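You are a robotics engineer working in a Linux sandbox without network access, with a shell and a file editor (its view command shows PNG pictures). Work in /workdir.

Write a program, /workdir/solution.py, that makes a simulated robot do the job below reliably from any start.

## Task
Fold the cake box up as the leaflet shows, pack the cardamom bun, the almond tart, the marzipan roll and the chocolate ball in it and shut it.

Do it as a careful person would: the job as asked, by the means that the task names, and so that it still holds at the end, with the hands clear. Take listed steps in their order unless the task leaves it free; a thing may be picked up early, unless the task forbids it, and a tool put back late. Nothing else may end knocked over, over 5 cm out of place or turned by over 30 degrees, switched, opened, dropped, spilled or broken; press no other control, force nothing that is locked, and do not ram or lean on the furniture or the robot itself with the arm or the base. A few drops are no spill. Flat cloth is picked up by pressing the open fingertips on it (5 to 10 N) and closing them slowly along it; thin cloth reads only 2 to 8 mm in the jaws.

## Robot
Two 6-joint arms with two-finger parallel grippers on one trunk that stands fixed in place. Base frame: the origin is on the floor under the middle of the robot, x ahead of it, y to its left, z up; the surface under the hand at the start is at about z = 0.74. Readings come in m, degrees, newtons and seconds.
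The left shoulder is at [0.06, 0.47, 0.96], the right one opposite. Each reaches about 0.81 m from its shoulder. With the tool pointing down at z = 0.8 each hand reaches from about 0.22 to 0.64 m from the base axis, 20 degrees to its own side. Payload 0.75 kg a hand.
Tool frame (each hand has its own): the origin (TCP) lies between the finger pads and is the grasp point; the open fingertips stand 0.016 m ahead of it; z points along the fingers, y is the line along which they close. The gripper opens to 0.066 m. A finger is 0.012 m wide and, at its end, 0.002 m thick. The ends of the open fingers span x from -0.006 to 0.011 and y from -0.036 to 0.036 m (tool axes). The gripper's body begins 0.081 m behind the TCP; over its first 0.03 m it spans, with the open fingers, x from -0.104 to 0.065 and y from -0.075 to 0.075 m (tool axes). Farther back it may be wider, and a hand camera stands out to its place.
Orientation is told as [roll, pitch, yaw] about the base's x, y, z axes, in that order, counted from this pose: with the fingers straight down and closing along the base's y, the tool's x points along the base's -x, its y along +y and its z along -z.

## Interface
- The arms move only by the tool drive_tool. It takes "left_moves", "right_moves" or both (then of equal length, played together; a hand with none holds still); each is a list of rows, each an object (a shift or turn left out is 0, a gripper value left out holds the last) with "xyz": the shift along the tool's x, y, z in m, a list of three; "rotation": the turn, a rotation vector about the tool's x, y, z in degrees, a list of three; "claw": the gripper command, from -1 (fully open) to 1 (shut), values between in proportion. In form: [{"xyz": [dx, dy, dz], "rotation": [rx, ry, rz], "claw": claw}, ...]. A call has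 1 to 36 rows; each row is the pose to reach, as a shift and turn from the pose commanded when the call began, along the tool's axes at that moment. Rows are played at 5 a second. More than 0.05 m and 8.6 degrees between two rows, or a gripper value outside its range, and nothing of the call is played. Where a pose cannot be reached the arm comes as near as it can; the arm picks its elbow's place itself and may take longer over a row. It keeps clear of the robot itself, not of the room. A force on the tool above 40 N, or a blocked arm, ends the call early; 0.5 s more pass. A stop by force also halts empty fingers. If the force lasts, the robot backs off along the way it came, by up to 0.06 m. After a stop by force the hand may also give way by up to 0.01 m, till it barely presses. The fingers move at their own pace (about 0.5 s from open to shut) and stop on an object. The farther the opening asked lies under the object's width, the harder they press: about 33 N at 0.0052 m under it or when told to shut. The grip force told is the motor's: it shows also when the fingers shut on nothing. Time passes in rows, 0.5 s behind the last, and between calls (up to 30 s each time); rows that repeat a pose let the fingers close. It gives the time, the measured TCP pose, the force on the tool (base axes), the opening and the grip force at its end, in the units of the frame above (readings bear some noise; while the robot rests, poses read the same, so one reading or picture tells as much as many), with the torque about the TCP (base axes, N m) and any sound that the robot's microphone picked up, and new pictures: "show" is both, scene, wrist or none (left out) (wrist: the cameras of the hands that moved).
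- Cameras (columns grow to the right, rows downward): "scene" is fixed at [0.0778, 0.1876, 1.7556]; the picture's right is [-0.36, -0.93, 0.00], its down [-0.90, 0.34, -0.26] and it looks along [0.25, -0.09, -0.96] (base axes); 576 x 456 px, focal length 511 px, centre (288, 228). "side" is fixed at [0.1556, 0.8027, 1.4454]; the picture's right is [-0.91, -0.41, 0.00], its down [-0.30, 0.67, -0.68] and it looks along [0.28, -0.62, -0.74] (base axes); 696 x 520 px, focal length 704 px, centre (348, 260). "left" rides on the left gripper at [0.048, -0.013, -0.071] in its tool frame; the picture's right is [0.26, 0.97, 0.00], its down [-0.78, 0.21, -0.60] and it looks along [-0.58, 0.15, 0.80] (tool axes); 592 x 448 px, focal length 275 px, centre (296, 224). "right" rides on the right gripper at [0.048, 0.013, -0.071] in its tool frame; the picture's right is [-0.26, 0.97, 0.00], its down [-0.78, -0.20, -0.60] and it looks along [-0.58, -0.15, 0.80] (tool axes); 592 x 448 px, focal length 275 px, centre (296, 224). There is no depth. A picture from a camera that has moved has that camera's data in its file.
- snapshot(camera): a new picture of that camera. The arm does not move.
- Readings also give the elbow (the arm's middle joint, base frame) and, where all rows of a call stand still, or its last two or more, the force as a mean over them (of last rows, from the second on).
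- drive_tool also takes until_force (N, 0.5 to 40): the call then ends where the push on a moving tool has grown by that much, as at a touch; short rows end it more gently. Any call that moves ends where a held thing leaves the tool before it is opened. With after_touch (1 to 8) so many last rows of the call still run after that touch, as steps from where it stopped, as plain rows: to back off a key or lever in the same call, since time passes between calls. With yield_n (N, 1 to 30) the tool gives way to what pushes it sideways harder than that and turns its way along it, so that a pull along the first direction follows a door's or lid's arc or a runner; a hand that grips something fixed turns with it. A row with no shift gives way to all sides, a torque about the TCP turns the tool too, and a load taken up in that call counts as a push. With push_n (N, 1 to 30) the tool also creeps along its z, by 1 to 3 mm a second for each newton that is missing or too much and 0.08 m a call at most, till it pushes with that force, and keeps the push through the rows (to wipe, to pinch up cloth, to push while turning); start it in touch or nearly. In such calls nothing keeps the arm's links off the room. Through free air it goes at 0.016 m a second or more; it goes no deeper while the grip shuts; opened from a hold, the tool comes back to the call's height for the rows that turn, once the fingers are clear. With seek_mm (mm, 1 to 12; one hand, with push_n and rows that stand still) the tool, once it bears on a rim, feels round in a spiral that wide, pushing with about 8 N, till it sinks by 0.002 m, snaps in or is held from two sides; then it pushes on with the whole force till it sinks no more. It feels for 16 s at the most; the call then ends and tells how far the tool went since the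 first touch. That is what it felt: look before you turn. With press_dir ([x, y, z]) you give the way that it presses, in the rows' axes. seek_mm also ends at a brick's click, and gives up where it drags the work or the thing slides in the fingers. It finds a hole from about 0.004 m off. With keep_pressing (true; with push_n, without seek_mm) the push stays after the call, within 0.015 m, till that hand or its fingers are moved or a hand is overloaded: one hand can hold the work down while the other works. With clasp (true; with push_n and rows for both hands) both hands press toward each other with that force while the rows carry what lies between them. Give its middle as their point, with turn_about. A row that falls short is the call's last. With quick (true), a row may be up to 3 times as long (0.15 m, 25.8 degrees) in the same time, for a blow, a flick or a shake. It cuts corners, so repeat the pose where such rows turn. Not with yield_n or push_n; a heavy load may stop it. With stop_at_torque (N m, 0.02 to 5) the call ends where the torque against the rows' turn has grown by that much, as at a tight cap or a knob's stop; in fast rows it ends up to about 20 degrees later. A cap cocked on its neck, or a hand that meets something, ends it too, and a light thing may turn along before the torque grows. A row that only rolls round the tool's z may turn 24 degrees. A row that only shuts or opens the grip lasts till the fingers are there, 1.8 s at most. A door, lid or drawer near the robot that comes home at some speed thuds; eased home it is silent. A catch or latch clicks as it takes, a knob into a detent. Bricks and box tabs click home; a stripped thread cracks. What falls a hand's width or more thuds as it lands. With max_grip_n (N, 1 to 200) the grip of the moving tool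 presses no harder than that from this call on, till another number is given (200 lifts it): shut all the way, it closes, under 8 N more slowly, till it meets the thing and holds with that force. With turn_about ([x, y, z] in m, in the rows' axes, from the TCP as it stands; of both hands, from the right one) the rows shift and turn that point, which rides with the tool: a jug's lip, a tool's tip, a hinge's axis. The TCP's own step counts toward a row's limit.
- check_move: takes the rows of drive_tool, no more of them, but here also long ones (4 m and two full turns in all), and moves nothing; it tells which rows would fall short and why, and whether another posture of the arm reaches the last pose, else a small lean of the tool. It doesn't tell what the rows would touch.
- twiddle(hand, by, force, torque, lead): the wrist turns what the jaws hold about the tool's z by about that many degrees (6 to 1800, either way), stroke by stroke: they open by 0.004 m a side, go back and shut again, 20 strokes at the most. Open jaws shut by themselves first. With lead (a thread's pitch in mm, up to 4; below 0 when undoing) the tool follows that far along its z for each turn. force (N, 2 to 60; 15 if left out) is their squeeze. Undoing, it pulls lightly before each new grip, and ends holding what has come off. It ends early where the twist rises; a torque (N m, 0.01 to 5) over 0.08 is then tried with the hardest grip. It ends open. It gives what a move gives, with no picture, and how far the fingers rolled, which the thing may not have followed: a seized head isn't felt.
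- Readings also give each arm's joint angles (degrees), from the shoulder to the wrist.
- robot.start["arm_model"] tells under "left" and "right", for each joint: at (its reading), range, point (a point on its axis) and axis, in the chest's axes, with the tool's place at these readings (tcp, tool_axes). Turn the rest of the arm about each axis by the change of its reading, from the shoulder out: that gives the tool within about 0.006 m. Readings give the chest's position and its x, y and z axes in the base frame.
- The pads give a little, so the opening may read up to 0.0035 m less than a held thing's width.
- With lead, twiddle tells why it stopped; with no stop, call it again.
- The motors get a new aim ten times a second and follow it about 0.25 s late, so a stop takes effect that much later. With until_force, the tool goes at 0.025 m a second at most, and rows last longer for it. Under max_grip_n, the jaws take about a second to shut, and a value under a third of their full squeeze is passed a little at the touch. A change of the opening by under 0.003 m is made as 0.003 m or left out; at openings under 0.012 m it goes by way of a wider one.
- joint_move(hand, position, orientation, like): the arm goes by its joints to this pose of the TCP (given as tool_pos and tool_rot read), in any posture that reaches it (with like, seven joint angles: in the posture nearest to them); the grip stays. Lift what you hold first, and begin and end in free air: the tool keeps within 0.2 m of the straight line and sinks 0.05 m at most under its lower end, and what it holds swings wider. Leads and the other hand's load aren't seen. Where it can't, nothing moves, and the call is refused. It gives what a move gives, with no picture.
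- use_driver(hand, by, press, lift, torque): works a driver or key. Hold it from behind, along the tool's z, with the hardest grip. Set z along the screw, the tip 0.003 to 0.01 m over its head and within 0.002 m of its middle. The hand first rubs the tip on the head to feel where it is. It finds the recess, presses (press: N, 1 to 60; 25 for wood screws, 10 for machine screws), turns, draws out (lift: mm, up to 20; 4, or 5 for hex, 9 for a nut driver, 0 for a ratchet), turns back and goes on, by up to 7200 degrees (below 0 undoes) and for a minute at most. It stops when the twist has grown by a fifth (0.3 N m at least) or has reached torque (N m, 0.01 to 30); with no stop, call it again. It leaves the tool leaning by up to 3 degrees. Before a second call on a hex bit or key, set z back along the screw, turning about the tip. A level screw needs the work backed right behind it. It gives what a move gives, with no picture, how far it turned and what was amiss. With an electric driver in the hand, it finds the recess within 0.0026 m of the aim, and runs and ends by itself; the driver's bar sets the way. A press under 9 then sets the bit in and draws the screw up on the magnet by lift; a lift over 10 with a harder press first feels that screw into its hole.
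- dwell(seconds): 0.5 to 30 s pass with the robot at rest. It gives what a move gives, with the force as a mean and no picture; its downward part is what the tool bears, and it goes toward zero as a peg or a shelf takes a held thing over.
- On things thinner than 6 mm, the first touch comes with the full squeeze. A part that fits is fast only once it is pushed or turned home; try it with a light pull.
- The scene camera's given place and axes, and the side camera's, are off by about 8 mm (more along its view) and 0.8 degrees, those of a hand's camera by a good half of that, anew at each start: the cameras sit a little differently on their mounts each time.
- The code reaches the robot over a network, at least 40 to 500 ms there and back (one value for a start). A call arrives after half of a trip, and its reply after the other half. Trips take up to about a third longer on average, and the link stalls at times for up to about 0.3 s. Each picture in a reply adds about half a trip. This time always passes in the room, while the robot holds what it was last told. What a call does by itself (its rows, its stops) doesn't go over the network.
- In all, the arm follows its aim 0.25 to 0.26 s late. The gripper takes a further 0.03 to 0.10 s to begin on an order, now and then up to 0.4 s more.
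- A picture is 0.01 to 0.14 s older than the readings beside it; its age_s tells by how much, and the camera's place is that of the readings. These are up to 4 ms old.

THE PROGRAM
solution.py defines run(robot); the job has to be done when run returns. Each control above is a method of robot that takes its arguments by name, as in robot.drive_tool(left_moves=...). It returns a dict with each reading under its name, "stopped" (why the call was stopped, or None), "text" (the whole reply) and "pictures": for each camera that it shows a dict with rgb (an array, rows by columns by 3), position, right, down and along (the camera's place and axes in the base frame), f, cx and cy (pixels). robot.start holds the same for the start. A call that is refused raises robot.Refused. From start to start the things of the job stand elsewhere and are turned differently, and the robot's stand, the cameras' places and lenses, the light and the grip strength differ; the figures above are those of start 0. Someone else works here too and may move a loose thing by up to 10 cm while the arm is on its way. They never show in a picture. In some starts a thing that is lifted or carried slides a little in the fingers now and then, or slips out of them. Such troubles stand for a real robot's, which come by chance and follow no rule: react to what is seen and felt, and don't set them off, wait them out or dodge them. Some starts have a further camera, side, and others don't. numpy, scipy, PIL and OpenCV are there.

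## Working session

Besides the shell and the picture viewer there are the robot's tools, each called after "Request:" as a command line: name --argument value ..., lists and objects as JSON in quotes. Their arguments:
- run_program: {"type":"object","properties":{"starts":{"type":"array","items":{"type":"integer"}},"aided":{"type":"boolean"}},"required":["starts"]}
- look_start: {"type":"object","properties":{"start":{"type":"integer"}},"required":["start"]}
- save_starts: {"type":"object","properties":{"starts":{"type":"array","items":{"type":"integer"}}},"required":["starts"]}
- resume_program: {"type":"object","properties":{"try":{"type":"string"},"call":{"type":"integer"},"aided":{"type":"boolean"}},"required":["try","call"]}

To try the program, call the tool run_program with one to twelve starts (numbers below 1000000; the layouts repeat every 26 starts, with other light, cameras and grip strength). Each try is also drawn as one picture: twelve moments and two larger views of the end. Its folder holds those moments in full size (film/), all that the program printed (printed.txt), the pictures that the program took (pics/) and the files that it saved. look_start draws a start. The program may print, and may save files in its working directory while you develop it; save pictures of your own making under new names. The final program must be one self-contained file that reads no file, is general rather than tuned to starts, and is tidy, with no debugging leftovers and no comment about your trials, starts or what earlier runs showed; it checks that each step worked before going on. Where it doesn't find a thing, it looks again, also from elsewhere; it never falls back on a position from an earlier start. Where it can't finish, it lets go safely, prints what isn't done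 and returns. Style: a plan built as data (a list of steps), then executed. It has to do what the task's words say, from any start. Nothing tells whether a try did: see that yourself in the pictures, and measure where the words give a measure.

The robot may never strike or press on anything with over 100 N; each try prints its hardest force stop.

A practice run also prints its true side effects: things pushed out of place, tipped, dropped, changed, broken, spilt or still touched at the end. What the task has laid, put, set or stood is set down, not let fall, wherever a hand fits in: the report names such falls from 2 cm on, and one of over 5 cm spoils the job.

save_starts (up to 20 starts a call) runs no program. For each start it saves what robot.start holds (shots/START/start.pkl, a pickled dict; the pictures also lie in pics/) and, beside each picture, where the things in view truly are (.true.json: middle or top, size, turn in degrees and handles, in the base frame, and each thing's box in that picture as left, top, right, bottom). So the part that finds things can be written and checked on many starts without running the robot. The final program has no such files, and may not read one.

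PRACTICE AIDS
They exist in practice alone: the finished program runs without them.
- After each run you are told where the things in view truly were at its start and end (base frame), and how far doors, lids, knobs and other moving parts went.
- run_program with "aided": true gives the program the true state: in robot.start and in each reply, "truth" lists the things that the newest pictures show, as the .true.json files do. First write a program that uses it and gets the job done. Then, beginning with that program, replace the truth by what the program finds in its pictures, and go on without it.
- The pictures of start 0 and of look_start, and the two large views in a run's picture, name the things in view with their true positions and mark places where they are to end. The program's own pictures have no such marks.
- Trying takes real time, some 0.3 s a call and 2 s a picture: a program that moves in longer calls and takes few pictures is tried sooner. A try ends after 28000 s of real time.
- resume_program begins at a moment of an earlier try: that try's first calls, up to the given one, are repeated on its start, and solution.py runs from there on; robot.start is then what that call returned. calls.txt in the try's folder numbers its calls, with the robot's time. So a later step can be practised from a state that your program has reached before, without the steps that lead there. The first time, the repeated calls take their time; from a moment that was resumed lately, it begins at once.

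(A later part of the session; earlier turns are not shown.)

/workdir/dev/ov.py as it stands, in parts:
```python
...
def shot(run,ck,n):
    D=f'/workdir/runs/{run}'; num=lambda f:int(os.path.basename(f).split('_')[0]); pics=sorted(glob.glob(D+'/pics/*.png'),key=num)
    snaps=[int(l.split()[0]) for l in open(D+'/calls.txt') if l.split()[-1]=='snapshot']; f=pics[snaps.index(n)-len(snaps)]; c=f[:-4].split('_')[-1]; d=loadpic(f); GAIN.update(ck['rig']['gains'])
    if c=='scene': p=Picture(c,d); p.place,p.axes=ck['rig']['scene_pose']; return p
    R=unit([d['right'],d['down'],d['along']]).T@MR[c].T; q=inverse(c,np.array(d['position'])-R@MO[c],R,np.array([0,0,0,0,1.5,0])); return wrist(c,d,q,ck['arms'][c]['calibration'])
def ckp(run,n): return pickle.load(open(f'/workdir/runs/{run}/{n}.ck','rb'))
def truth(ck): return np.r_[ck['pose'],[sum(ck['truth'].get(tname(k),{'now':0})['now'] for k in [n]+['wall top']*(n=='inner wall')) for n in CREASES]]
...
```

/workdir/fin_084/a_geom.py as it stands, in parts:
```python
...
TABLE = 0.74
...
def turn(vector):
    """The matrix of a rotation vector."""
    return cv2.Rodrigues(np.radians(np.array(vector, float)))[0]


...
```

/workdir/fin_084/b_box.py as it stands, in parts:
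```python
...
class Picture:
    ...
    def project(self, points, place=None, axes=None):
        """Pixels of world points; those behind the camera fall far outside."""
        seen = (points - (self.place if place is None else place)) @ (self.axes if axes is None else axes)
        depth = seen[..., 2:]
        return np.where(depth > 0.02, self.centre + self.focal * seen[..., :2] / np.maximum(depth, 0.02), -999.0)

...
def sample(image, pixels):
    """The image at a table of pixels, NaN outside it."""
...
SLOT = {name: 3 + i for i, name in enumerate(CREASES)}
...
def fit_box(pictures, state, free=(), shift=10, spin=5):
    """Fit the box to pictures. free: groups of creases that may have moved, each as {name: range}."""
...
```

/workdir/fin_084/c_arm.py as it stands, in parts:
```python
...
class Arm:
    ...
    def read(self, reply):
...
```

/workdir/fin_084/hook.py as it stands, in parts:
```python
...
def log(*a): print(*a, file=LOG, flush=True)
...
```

View /workdir/v/b.png

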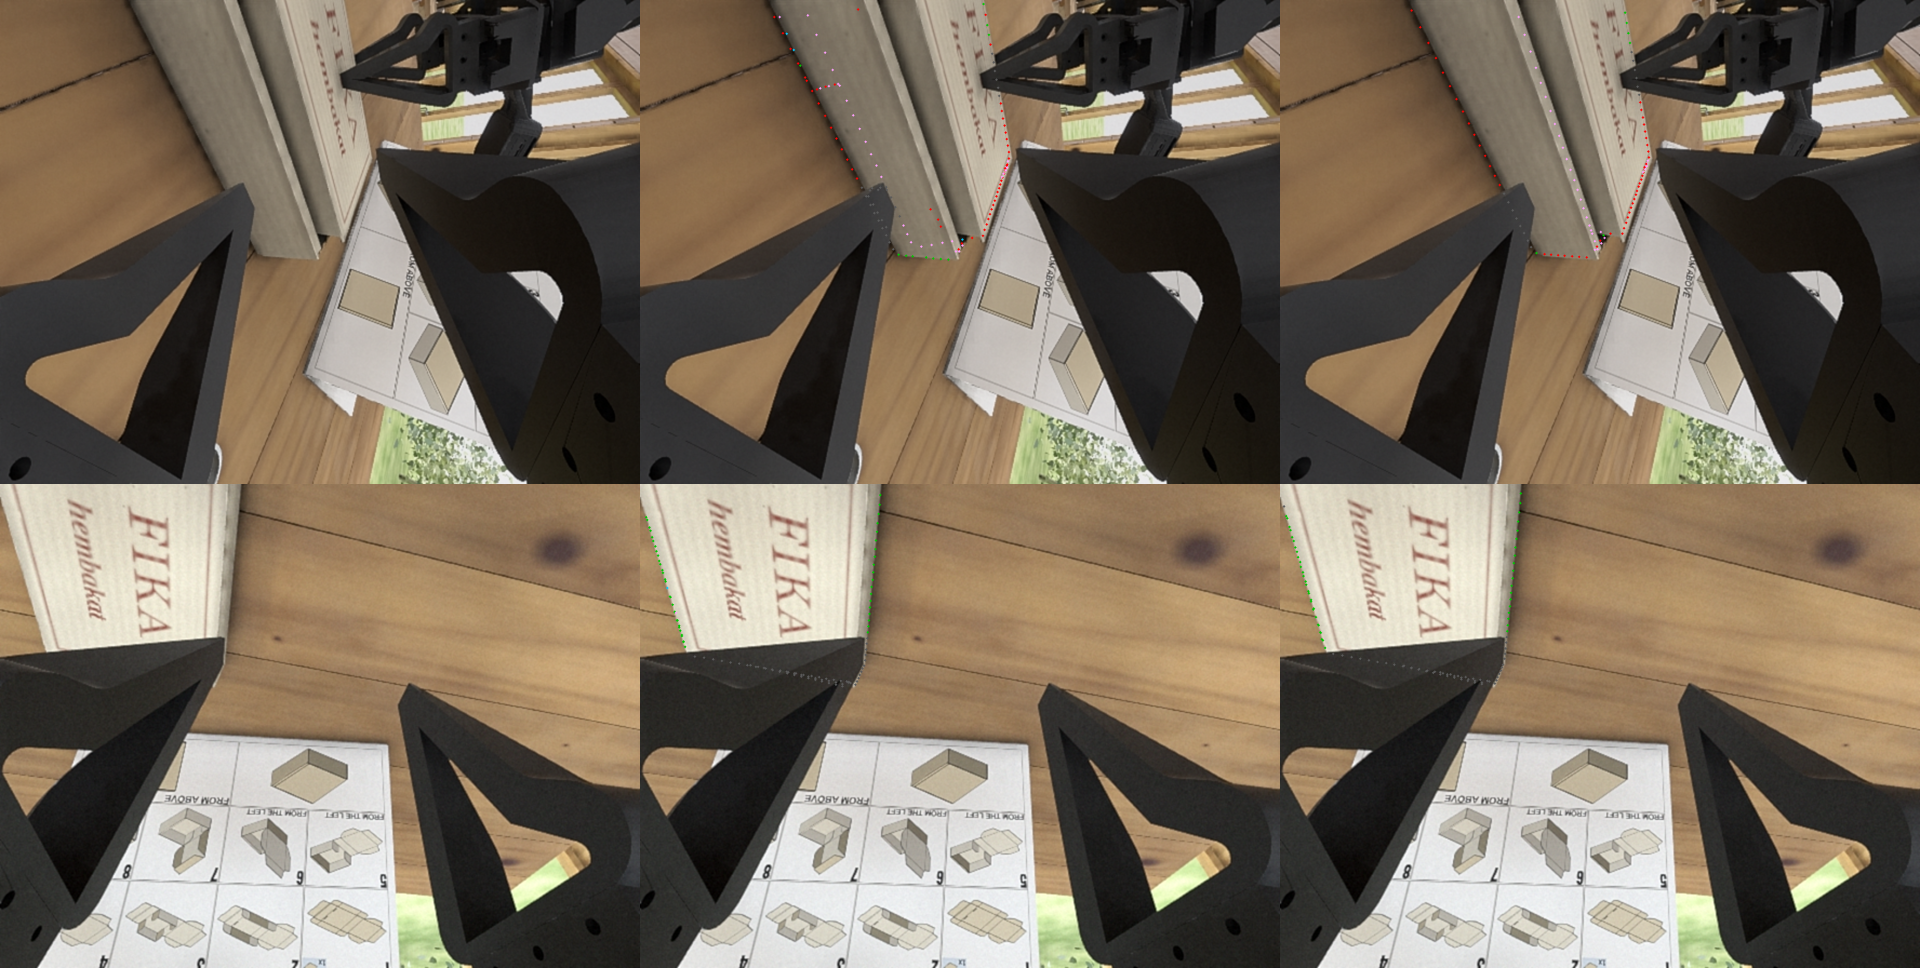

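View /workdir/v/a.png

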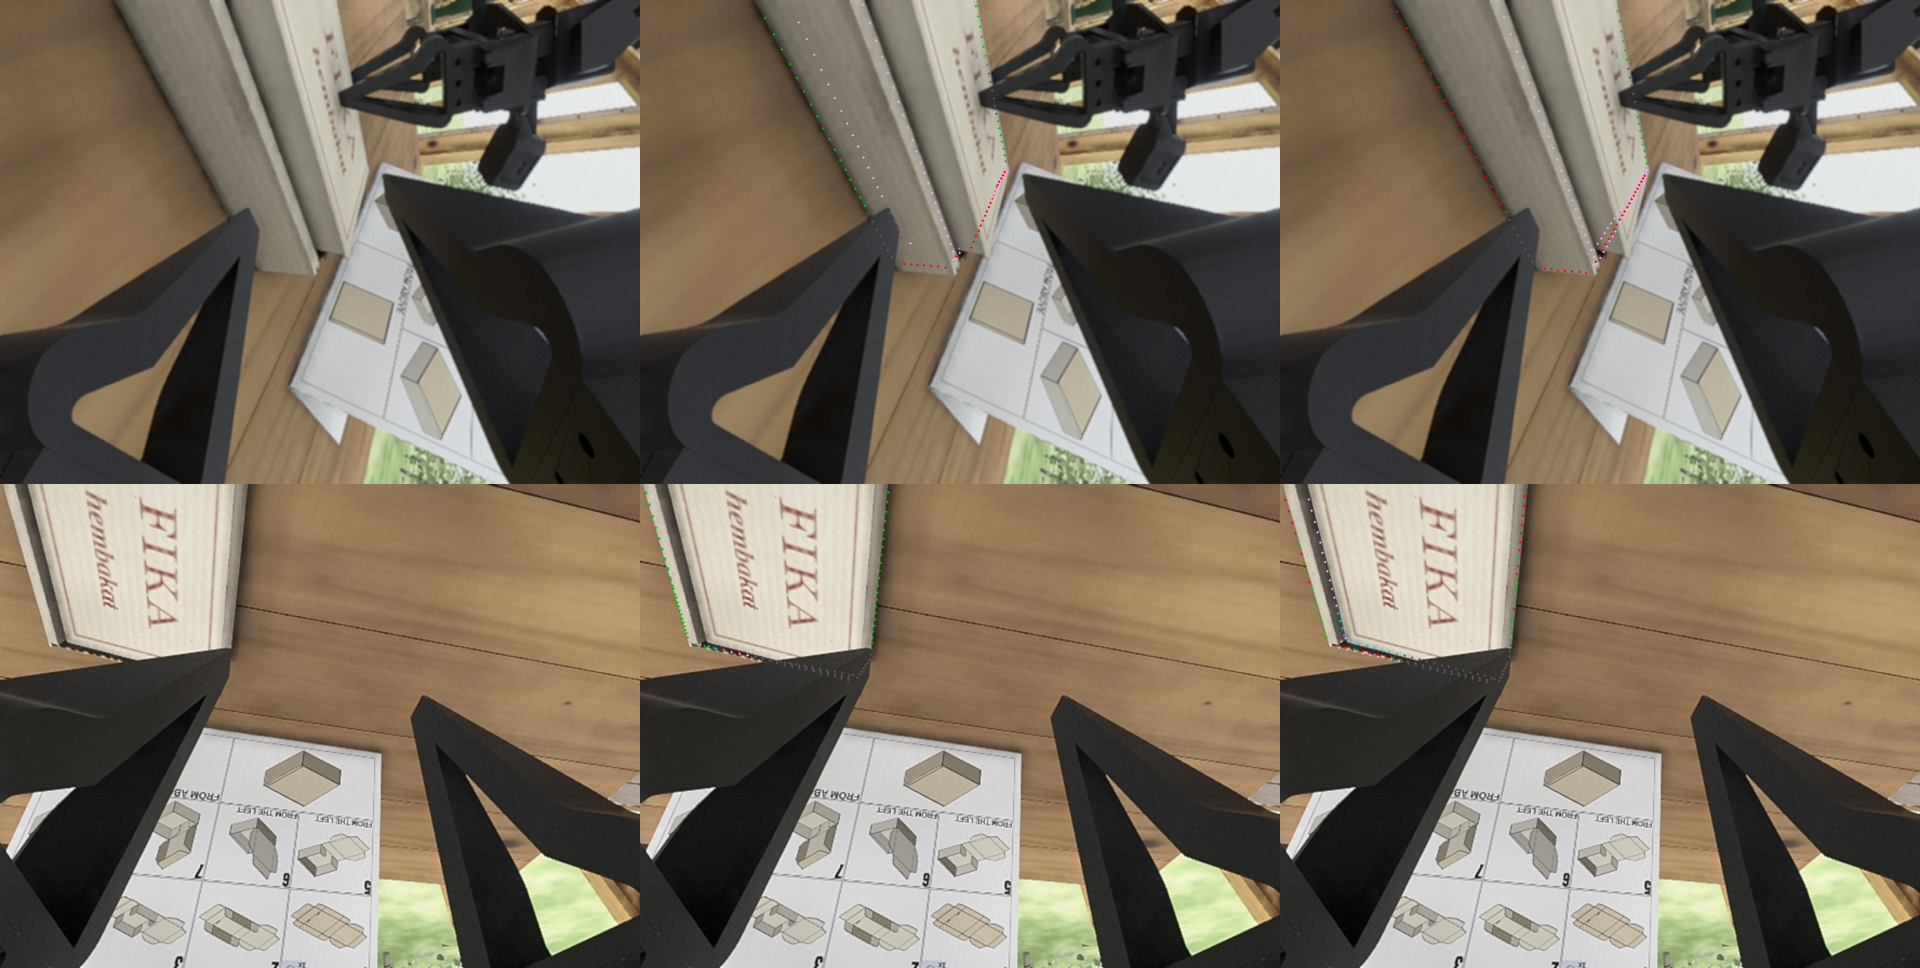

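```bash
cd /workdir && awk '/=== STEP 14/{p=1} /=== STEP 15/{p=0} p' runs/084_start194/log.txt | grep -v "FIT\|head pan, tilt: [^']*'\]$" | grep "clinch\|^---\|^===\|heard\|press_ridge\|ridge" | cut -c1-170 | head -70; for f in runs/08[34]*/log.txt; do echo -n "${f:5:12} "; grep -o "heard: [a-z, ]*" $f | tr '\n' ' '; echo; done
```

```text
=== STEP 14 roll the inner wall over and click it home 1326 t1402
--- carry<roll_front 1341 t1418 374 223 -4 d 1.2 0.3 0.5 fw45 iw16 f66 rs72 rfe81 rbe83 rw96 ls88 lfe85 lbe83 lw91 
--- carry<roll_front 1356 t1434 331 112 -5 d 2.7 -0.1 0.3 fw44 iw16 f66 rs89 rfe85 rbe83 rw96 ls88 lfe85 lbe83 lw91 
  1389 clinch<roll_front r 1480.7 [-25.4 -66.5 15.6] e -2.1 2.3 -1.5 / 0.5 0.1 0.7 ff 0 0 0 F 4 18 -5 b 3 w 8.4 20.6
  1391 clinch<roll_front r 1482.7 [-25.4 -66.4 15.6] e -2.1 2.3 -1.4 / 0.6 0.1 0.8 ff 0 0 0 F 7 27 -3 b 9 w 8.6 11.4
  1393 build<clinch r 1484.0 [-25.4 -66.5 14.8] e -2.2 2.0 0.1 / 1.0 0.8 0.5 ff 0 0 -16 F 6 22 14 b 24 w 8.9 12.2
  1397 clinch<roll_front r 1487.7 [-25.3 -66.6 16.2] e -2.0 2.2 -0.9 / 0.3 0.3 0.9 ff 0 0 0 F 6 22 -6 b -1 w 8.4 21.4
  1399 clinch<roll_front r 1489.8 [-25.3 -66.3 16.4] e -2.0 2.2 -0.7 / 0.3 0.3 0.9 ff 0 0 0 F -2 1 -8 b -9 w 8.9 13.7
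  1401 build<clinch r 1491.9 [-25.7 -66.9 12.7] e -2.4 1.7 -2.7 / 0.7 1.2 0.2 ff 0 0 -19 F 0 3 18 b 13 w 8.9 12.1
  1403 build<clinch r 1493.3 [-26.3 -67.2 10.6] e -3.1 1.3 -4.8 / 0.8 1.1 0.2 ff 0 0 -25 F 8 20 18 b 22 w 8.9 12.4
  1405 build<clinch r 1494.7 [-27.3 -67.3 8.1] e -4.1 1.1 -7.3 / 1.0 1.5 -0.0 ff 0 0 -29 F 8 24 18 b 22 w 9.1 13.1
  1409 clinch<roll_front r 1498.4 [-27.4 -67.3 11.5] e -4.1 1.5 -5.5 / 0.1 0.7 0.8 ff 0 0 0 F -2 -0 -5 b -6 w 8.4 22.4
  1411 clinch<roll_front r 1500.5 [-27.2 -67.3 12.2] e -3.9 1.3 -4.8 / 0.0 0.7 0.8 ff 0 0 0 F -3 -2 -4 b -4 w 8.9 9.8
  1413 build<clinch r 1502.1 [-27.7 -67.8 5.8] e -4.4 0.7 -5.3 / 0.1 1.1 0.6 ff 0 0 -16 F 4 15 16 b 17 w 9.1 9.8
  1415 build<clinch r 1503.5 [-27.6 -68.1 5.0] e -4.3 0.4 -6.2 / 0.4 1.6 0.3 ff 0 0 -21 F 7 23 22 b 29 w 8.9 9.4
  1417 build<clinch r 1505.0 [-27.7 -67.8 4.0] e -4.5 0.7 -7.2 / 0.4 1.3 0.5 ff 0 0 -17 F 7 20 17 b 21 w 9.1 10.1
--- survey<look_at_roll 1431 t1528 331 112 -5 d 2.9 0.0 0.4 fw90 iw179(+8) f66 rs90 rfe90(-5) rbe83 rw96 ls90 lfe90(-5) lbe83 lw91 
  1438 land<press_ridge r 1541.0 [-17.1 -69.2 63.6] e -2.1 0.3 -4.4 / -0.1 0.2 -0.1 ff 0 0 0 F 1 2 5 b 1 w 0.0 16.6
  1440 land<press_ridge r 1542.6 [-18.0 -69.2 57.7] e -3.0 0.3 -0.3 / -0.2 0.5 0.3 ff 0 0 0 F -3 -3 8 b 2 w 0.0 17.4
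  1442 build<press_ridge r 1544.1 [-17.8 -68.9 57.4] e -2.8 0.6 -0.6 / 0.4 0.8 0.2 ff 0 0 -18 F -1 -2 23 b 25 w 0.0 17.0
--- survey<look_at_roll 1450 t1555 331 113 -5 d 2.5 -0.3 0.4 fw90 iw179(+8) f66 rs90 rfe90(-5) rbe83 rw96 ls90 lfe90(-5) lbe83 lw91 
  1463 clinch<lock_front r 1575.8 [-24.9 -72.0 10.5] e -1.7 -3.2 -6.4 / -0.9 -0.1 -0.1 ff 0 0 0 F -2 -4 -0 b -4 w 8.4 22.1
  1465 clinch<lock_front r 1577.8 [-24.8 -71.9 13.5] e -1.6 -3.2 -3.5 / -1.1 -0.0 -0.0 ff 0 0 0 F -3 -10 -1 b -5 w 8.6 11.8
  1467 build<clinch r 1579.2 [-26.8 -71.2 8.3] e -3.6 -2.7 -4.2 / -0.5 0.7 -0.4 ff 0 0 -16 F 2 4 18 b 15 w 9.1 12.5
  1469 build<clinch r 1580.5 [-27.1 -70.9 4.0] e -3.8 -2.5 -8.6 / -0.2 0.9 -0.2 ff 0 0 -22 F 0 2 21 b 17 w 9.1 12.1
  1471 build<clinch r 1582.0 [-27.1 -71.0 4.1] e -3.8 -2.5 -8.4 / -0.2 1.0 -0.3 ff 0 0 -27 F -4 -16 23 b 12 w 9.1 12.5
--- FAILED 1472 Unreachable the right hand would fall short play<build<clinch<lock_front<run
  1478 clinch<lock_front r 1588.2 [-25.0 -69.9 13.1] e -1.7 -1.1 -6.8 / -0.7 -0.1 0.1 ff 0 0 0 F 8 24 -0 b 14 w 8.4 22.0
  1480 clinch<lock_front r 1590.4 [-24.9 -70.2 13.0] e -1.6 -1.5 -7.0 / -0.4 -0.3 0.1 ff 0 0 0 F 8 23 -1 b 10 w 8.6 13.7
  1482 build<clinch r 1592.5 [-26.8 -71.6 4.2] e -3.6 -3.1 -7.8 / -0.5 0.6 -0.3 ff 0 0 -19 F 1 -1 19 b 14 w 8.9 11.5
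  1484 build<clinch r 1594.0 [-26.8 -71.6 4.2] e -3.6 -3.1 -7.8 / -0.5 0.7 -0.4 ff 0 0 -25 F 3 7 27 b 25 w 8.9 12.3
  1490 clinch<lock_front r 1599.8 [-22.6 -68.2 19.2] e 0.7 0.6 -3.8 / -0.0 -0.4 0.1 ff 0 0 0 F 8 23 -0 b 10 w 8.4 22.3
  1492 clinch<lock_front r 1601.9 [-22.7 -68.8 20.4] e 0.6 -0.3 -2.6 / -0.3 -0.3 0.1 ff 0 0 0 F -3 -5 1 b 3 w 8.9 9.4
  1494 build<clinch r 1604.0 [-24.7 -70.7 12.2] e -1.4 -2.3 -7.2 / -0.4 0.5 -0.2 ff 0 0 -16 F 4 9 12 b 10 w 9.1 7.4
  1496 build<clinch r 1605.4 [-27.6 -72.8 4.2] e -4.4 -4.3 -15.1 / -0.9 1.3 -0.5 ff 0 0 -22 F 8 17 17 b 18 w 9.1 8.4
  1498 build<clinch r 1606.9 [-27.6 -72.8 4.3] e -4.3 -4.4 -15.0 / -0.7 1.2 -0.5 ff 0 0 -26 F 9 24 17 b 28 w 9.1 7.9
  1500 build<clinch r 1608.3 [-27.7 -72.8 4.2] e -4.4 -4.4 -15.1 / -0.7 1.2 -0.5 ff 0 0 -23 F 3 7 14 b 19 w 9.1 8.5
  1502 build<clinch r 1609.7 [-27.7 -73.0 4.2] e -4.4 -4.6 -15.1 / -0.7 1.3 -0.4 ff 0 0 -25 F 2 5 15 b 19 w 9.1 8.5
  1511 land<press_ridge r 1623.7 [-15.5 -68.7 68.3] e -0.5 0.8 0.3 / 0.0 0.1 0.3 ff 0 0 0 F 1 3 4 b -0 w 0.0 15.7
  1513 land<press_ridge r 1625.2 [-14.9 -68.6 57.3] e 0.1 0.9 -0.7 / 0.1 0.1 0.2 ff 0 0 0 F -0 1 7 b 2 w 0.0 16.1
  1515 build<press_ridge r 1626.7 [-14.7 -68.5 57.3] e 0.3 1.0 -0.7 / 0.3 0.4 -0.1 ff 0 0 -18 F 8 19 26 b 27 w 0.0 15.8
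--- survey<look_at_roll 1523 t1637 331 106 -5 d 2.7 -0.0 0.3 fw90 iw179(+8) f66 rs90 rfe90(-5) rbe82 rw96 ls90 lfe90(-5) lbe82 lw91 
  1536 clinch<lock_front r 1657.4 [-22.3 -71.6 12.5] e 1.3 -2.8 -4.5 / -1.0 -0.2 0.0 ff 0 0 0 F -2 -9 -3 b -8 w 8.4 22.2
  1538 clinch<lock_front r 1659.4 [-22.0 -71.3 12.9] e 1.7 -2.6 -4.1 / -0.9 -0.3 0.1 ff 0 0 0 F 3 6 -2 b -1 w 8.6 12.0
  1540 build<clinch r 1660.9 [-23.5 -71.3 8.6] e 0.1 -2.8 -3.3 / -0.9 0.0 -0.1 ff 0 0 -16 F 4 2 19 b 15 w 9.1 11.9
  1542 build<clinch r 1662.4 [-24.2 -71.4 4.1] e -0.6 -2.8 -7.8 / -0.5 0.5 -0.3 ff 0 0 -22 F 6 7 22 b 20 w 8.9 11.9
  1548 clinch<lock_front r 1668.2 [-24.4 -68.7 15.9] e -0.8 0.1 -4.0 / -0.4 -0.4 0.2 ff 0 0 0 F 7 23 0 b 10 w 8.4 22.0
  1550 clinch<lock_front r 1670.3 [-23.9 -69.1 16.2] e -0.2 -0.4 -3.7 / -0.4 -0.5 0.3 ff 0 0 0 F 8 22 0 b 10 w 8.6 13.7
  1552 build<clinch r 1671.9 [-23.9 -69.6 14.5] e -0.3 -1.0 -0.8 / -0.1 0.3 -0.2 ff 0 0 -19 F 2 8 21 b 26 w 8.9 14.1
  1556 clinch<lock_front r 1675.5 [-21.4 -73.1 16.1] e 2.3 -4.3 -3.8 / -1.2 0.0 0.3 ff 0 0 0 F -2 -4 -1 b -2 w 8.4 22.2
  1558 clinch<lock_front r 1677.5 [-20.5 -72.6 17.0] e 3.1 -4.1 -2.9 / -1.1 -0.2 0.4 ff 0 0 0 F 2 4 -0 b 5 w 8.9 10.0
  1560 build<clinch r 1679.6 [-23.7 -73.4 7.4] e -0.1 -5.0 -8.7 / -1.0 0.7 -0.1 ff 0 0 -16 F -1 -6 13 b 6 w 9.1 8.2
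  1562 build<clinch r 1681.2 [-24.6 -73.9 4.3] e -1.0 -5.4 -11.7 / -1.1 1.1 -0.2 ff 0 0 -22 F 3 2 18 b 17 w 9.1 8.6
  1564 build<clinch r 1682.6 [-24.6 -73.9 4.3] e -1.0 -5.4 -11.7 / -1.1 1.1 -0.3 ff 0 0 -27 F 0 -7 24 b 19 w 9.1 8.3
  1566 build<clinch r 1684.1 [-24.6 -73.9 4.3] e -1.0 -5.4 -11.7 / -1.1 1.1 -0.3 ff 0 0 -29 F 4 3 26 b 25 w 9.1 8.1
  1575 land<press_ridge r 1698.3 [-15.4 -71.7 65.4] e -0.4 -2.2 -2.6 / -0.5 0.3 0.1 ff 0 0 0 F -2 -4 4 b -3 w 0.0 15.8
  1577 land<press_ridge r 1699.9 [-15.0 -70.8 57.1] e 0.0 -1.3 -0.9 / -0.4 0.2 0.2 ff 0 0 0 F -1 -3 7 b 1 w 0.0 15.5
  1579 build<press_ridge r 1701.3 [-14.8 -69.7 57.6] e 0.2 -0.2 -0.4 / 0.0 0.5 0.1 ff 0 0 -18 F 1 2 27 b 23 w 0.0 15.7
--- survey<look_at_roll 1587 t1712 335 102 -5 d 2.5 -0.0 0.5 fw90 iw179(+8) f66 rs90 rfe90(-5) rbe82 rw96 ls90 lfe90(-5) lbe82 lw91 
  1600 clinch<lock_front r 1732.1 [-26.4 -70.1 13.3] e 1.0 -1.3 -3.6 / -0.5 -0.4 0.2 ff 0 0 0 F -3 -12 1 b -6 w 8.4 22.1
  1602 clinch<lock_front r 1734.2 [-26.4 -69.8 13.8] e 1.0 -1.1 -3.1 / -0.5 -0.4 0.2 ff 0 0 0 F -3 -7 0 b -4 w 8.6 11.6
  1604 build<clinch r 1735.6 [-27.2 -69.8 9.5] e 0.1 -1.3 -3.3 / -0.2 -0.0 -0.2 ff 0 0 -16 F 3 4 18 b 15 w 9.1 12.2
  1606 build<clinch r 1737.2 [-28.1 -70.1 5.5] e -0.7 -1.7 -7.3 / -0.2 0.3 -0.1 ff 0 0 -22 F 2 0 20 b 15 w 9.1 12.1
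  1608 build<clinch r 1738.6 [-27.9 -70.0 4.8] e -0.6 -1.3 -8.1 / 0.0 0.6 -0.4 ff 0 0 -28 F 0 -5 25 b 19 w 8.6 11.3
--- FAILED 1609 Unreachable the right hand would fall short play<build<clinch<lock_front<run
  1615 clinch<lock_front r 1744.9 [-26.9 -69.5 15.0] e 0.5 -0.7 -5.0 / -0.3 -0.4 0.3 ff 0 0 0 F 8 22 -0 b 10 w 8.4 21.5
  1617 clinch<lock_front r 1746.9 [-26.2 -70.1 15.1] e 1.2 -1.4 -4.9 / -0.4 -0.6 0.4 ff 0 0 0 F 7 21 0 b 10 w 8.6 13.1
  1619 build<clinch r 1749.1 [-28.0 -70.3 6.8] e -0.7 -1.8 -7.3 / -0.5 0.7 -0.2 ff 0 0 -19 F 1 2 19 b 18 w 9.1 12.3
  1621 build<clinch r 1750.5 [-28.5 -70.6 4.2] e -1.1 -2.1 -9.9 / -0.5 0.8 -0.4 ff 0 0 -25 F 2 2 22 b 19 w 9.1 12.6
--- FAILED 1622 Unreachable the right hand would fall short play<build<clinch<lock_front<run
083_start157 heard: click, click 
083_start158 heard: click, click 
083_start160 heard: click, click 
083_start161 heard: click, click 
083_start163 heard: click, click 
083_start166 
083_start167 heard: click, click 
083_start171 heard: click, click 
083_start173 
083_start175 heard: click, click 
083_start179 heard: click, click 
083_start181 heard: click, click 
084_start182 
084_start185 heard: click, click 
084_start190 heard: click, click 
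084_start191 heard: click, click 
084_start194 
084_start195 heard: click, click 
084_start196 heard: click, click 
084_start198 
084_start200 heard: click, click 
084_start203 heard: click, click 
084_start204 
084_start206 heard: click, click 
```

```bash
cd /workdir && cat > dev/gap.py <<'EOF'
import sys; sys.argv=sys.argv[:1]; exec(open('/workdir/dev/ov.py').read())
ims=[]
for D in sorted(glob.glob('/workdir/runs/08[34]_*')):
    run=os.path.basename(D); L=open(D+'/log.txt').read().split('\n')
    cks=sorted(int(os.path.basename(f)[:-3]) for f in glob.glob(D+'/*.ck'))
    for l in L:
        if "FIT" in l and "['r', 's']" in l:
            n=int(l.split()[1]); c=next((c for c in cks if c>n),None)
            if c is None: continue
            ck=ckp(run,c); p=shot(run,ck,n-1); S=ck['job']['box'].copy()
            S[[SLOT['back wall'],SLOT['lid'],SLOT['flap']]]=89,79,100
            S=fit_box([p,shot(run,ck,n)],S,[{'lid':(69,90)}]).state
            at=lambda x,y,z:np.r_[S[:2]/1000,TABLE]+turn([0,0,S[2]])@[x,y,z]/1000
            grid=np.array([[at(x,y,54.5) for y in np.arange(-90,-49,2.)] for x in range(-40,61,10)])
            g=sample(p.image.mean(2),p.project(grid)); prof=np.nanmedian(g,0)
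            print(run[9:],n,'F%d'%truth(ck)[SLOT['flap']],' '.join('%3.0f'%(100*v/np.nanmax(prof)) for v in prof))
            ims.append(cv2.resize(p.rgb,(296,224)))
while len(ims)%6: ims.append(0*ims[0])
cv2.imwrite('/workdir/v/a.png',np.vstack([np.hstack(ims[i:i+6]) for i in range(0,len(ims),6)])[...,::-1])
EOF
python3 dev/gap.py 2>&1 | tail -40
```

```text
157 2672 F88  65  66  65  61  60  58  62  93  97  98  98  81  27  30  78  93  94  99 100  83  89
157 2694 F88  64  64  64  62  60  58  61  92  97  97  97  86  30  26  68  92  93  97 100  85  85
157 2718 F88  64  65  65  62  60  57  64  95  98 100 100  84  30  30  33  48  91  94  95 100  98
160 1724 F84  74  74  74  71  68  66  74  97  99 100  98  89  51  37  42  49  58  63  67  70  71
161 1792 F84  69  71  71  69  67  64  69  96 100  99  96  91  41  34  41  51  58  63  65  66  69
163 1863 F90  76  77  78  77  74  70  69  84 100  99  98  93  81  40  37  44  51  58  63  67  70
163 1885 F90  71  71  72  71  67  65  63  75  98 100  98  94  84  41  34  40  46  51  54  55  56
163 1909 F90  70  71  72  70  68  65  63  82 100 100  99  96  81  35  33  39  45  50  54  56  67
163 1966 F84  70  71  72  70  67  65  65  87 100 100  96  93  70  33  35  41  47  51  54  56  70
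167 2864 F28  99  99  99  98  99  99  99  99  98  99  99  99 100  99  99  99  99 100 100  99  99
167 2886 F28  99  98  99  98  99  99  99  99  98  99  99 100 100  99  99  99  99 100 100  99  99
167 2908 F28  99  99  99  99  99  99  99 100 100  99  99  99 100 100 100 100  99  99  99 100 100
167 2964 F26  99  99  99 100 100 100  99  99 100 100 100 100  99 100 100 100 100 100 100  99  99
167 2986 F26  99  99  99  99  99 100  99  99  99 100 100 100  99  99  99  99 100 100 100  99  99
167 3006 F26  98  98  99  98  99  99  99  98  99  99 100 100  99  99  99  99 100  99  99  99  99
167 3062 F26  99  99  99 100  99  99  99  99 100 100  99  99  99  99 100 100 100  99  99  99 100
167 3084 F26 100 100  99  99  99 100 100  99  99  99  99 100 100 100  99  99  99 100 100 100 100
167 3104 F26  99  99  99  99  99  99  99 100 100 100  99  99  99 100 100 100  99  99  99  99 100
167 3160 F27  98  99 100  99  99  98  99 100 100  99  99  99  99 100 100  99  99  99  99  99  99
167 3184 F27  99  99  99  99  99  99  99  99  99  99  99 100 100  99  99  99  99  99  99  99  99
167 3206 F27  33  33  25  60  99  99  99  99 100  99  99  99 100 100 100  99  99  99 100  99 100
175 2152 F91  75  77  76  72  70  69  72  96 100 100  97  93  61  36  42  51  59  65  69  72  73
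175 2174 F91  69  69  70  66  64  62  64  91 100 100  99  97  64  32  38  46  53  58  62  64  64
179 1547 F83  71  71  73  71  67  67  65  76  99 100  99  95  80  42  32  37  43  50  54  57  59
179 1569 F83  68  69  69  68  65  62  61  77 100 100  99  98  84  42  37  45  52  60  66  68  70
182 2434 F85  78  79  79  77  74  72  71  87 100  98  95  83  39  37  44  53  60  64  68  71  71
185 2161 F84  75  75  75  72  69  68  73  97 100 100  96  92  52  36  41  49  55  60  64  68  70
190 2550 F84  77  78  78  76  73  71  73  90 100 100  97  92  73  45  44  51  59  65  69  72  74
194 1994 F91  78  77  78  79  76  73  70  70  92 100  98  96  90  54  35  41  47  54  60  65  68
194 2016 F91  79  78  80  79  77  74  72  72  96 100  98  96  87  45  35  42  48  55  61  65  69
194 2040 F91  79  78  79  78  75  73  71  72  96 100 100  98  90  46  35  40  47  54  60  66  69
194 2097 F84  78  78  79  78  75  72  70  70  91 100  98  94  89  50  35  40  46  54  60  64  68
194 2162 F84  72  72  72  73  70  67  64  64  87 100 100  99  88  40  30  34  39  45  80  98 100
194 2229 F84  73  73  73  73  70  67  65  64  87 100  98  98  86  40  32  36  42  48  52  70  95
195 1708 F84  73  74  74  71  68  65  72  99 100  98  96  91  46  37  43  50  57  63  68  70  72
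196 1866 F84  73  75  76  75  71  68  68  94 100  99  97  96  59  33  42  48  56  62  66  70  72
200 2015 F84  73  74  76  74  71  69  67  81 100 100 100  97  87  42  37  45  51  58  64  68  71
200 2037 F84  67  67  69  69  65  63  61  72  98 100  99  96  88  42  33  39  46  50  55  57  58
203 1841 F83  70  72  71  69  67  64  67  90 100  99  98  92  64  33  36  43  51  57  62  63  65
206 2249 F84  73  74  75  73  70  67  68  84  99 100  97  95  80  40  36  44  51  57  61  66  69
```

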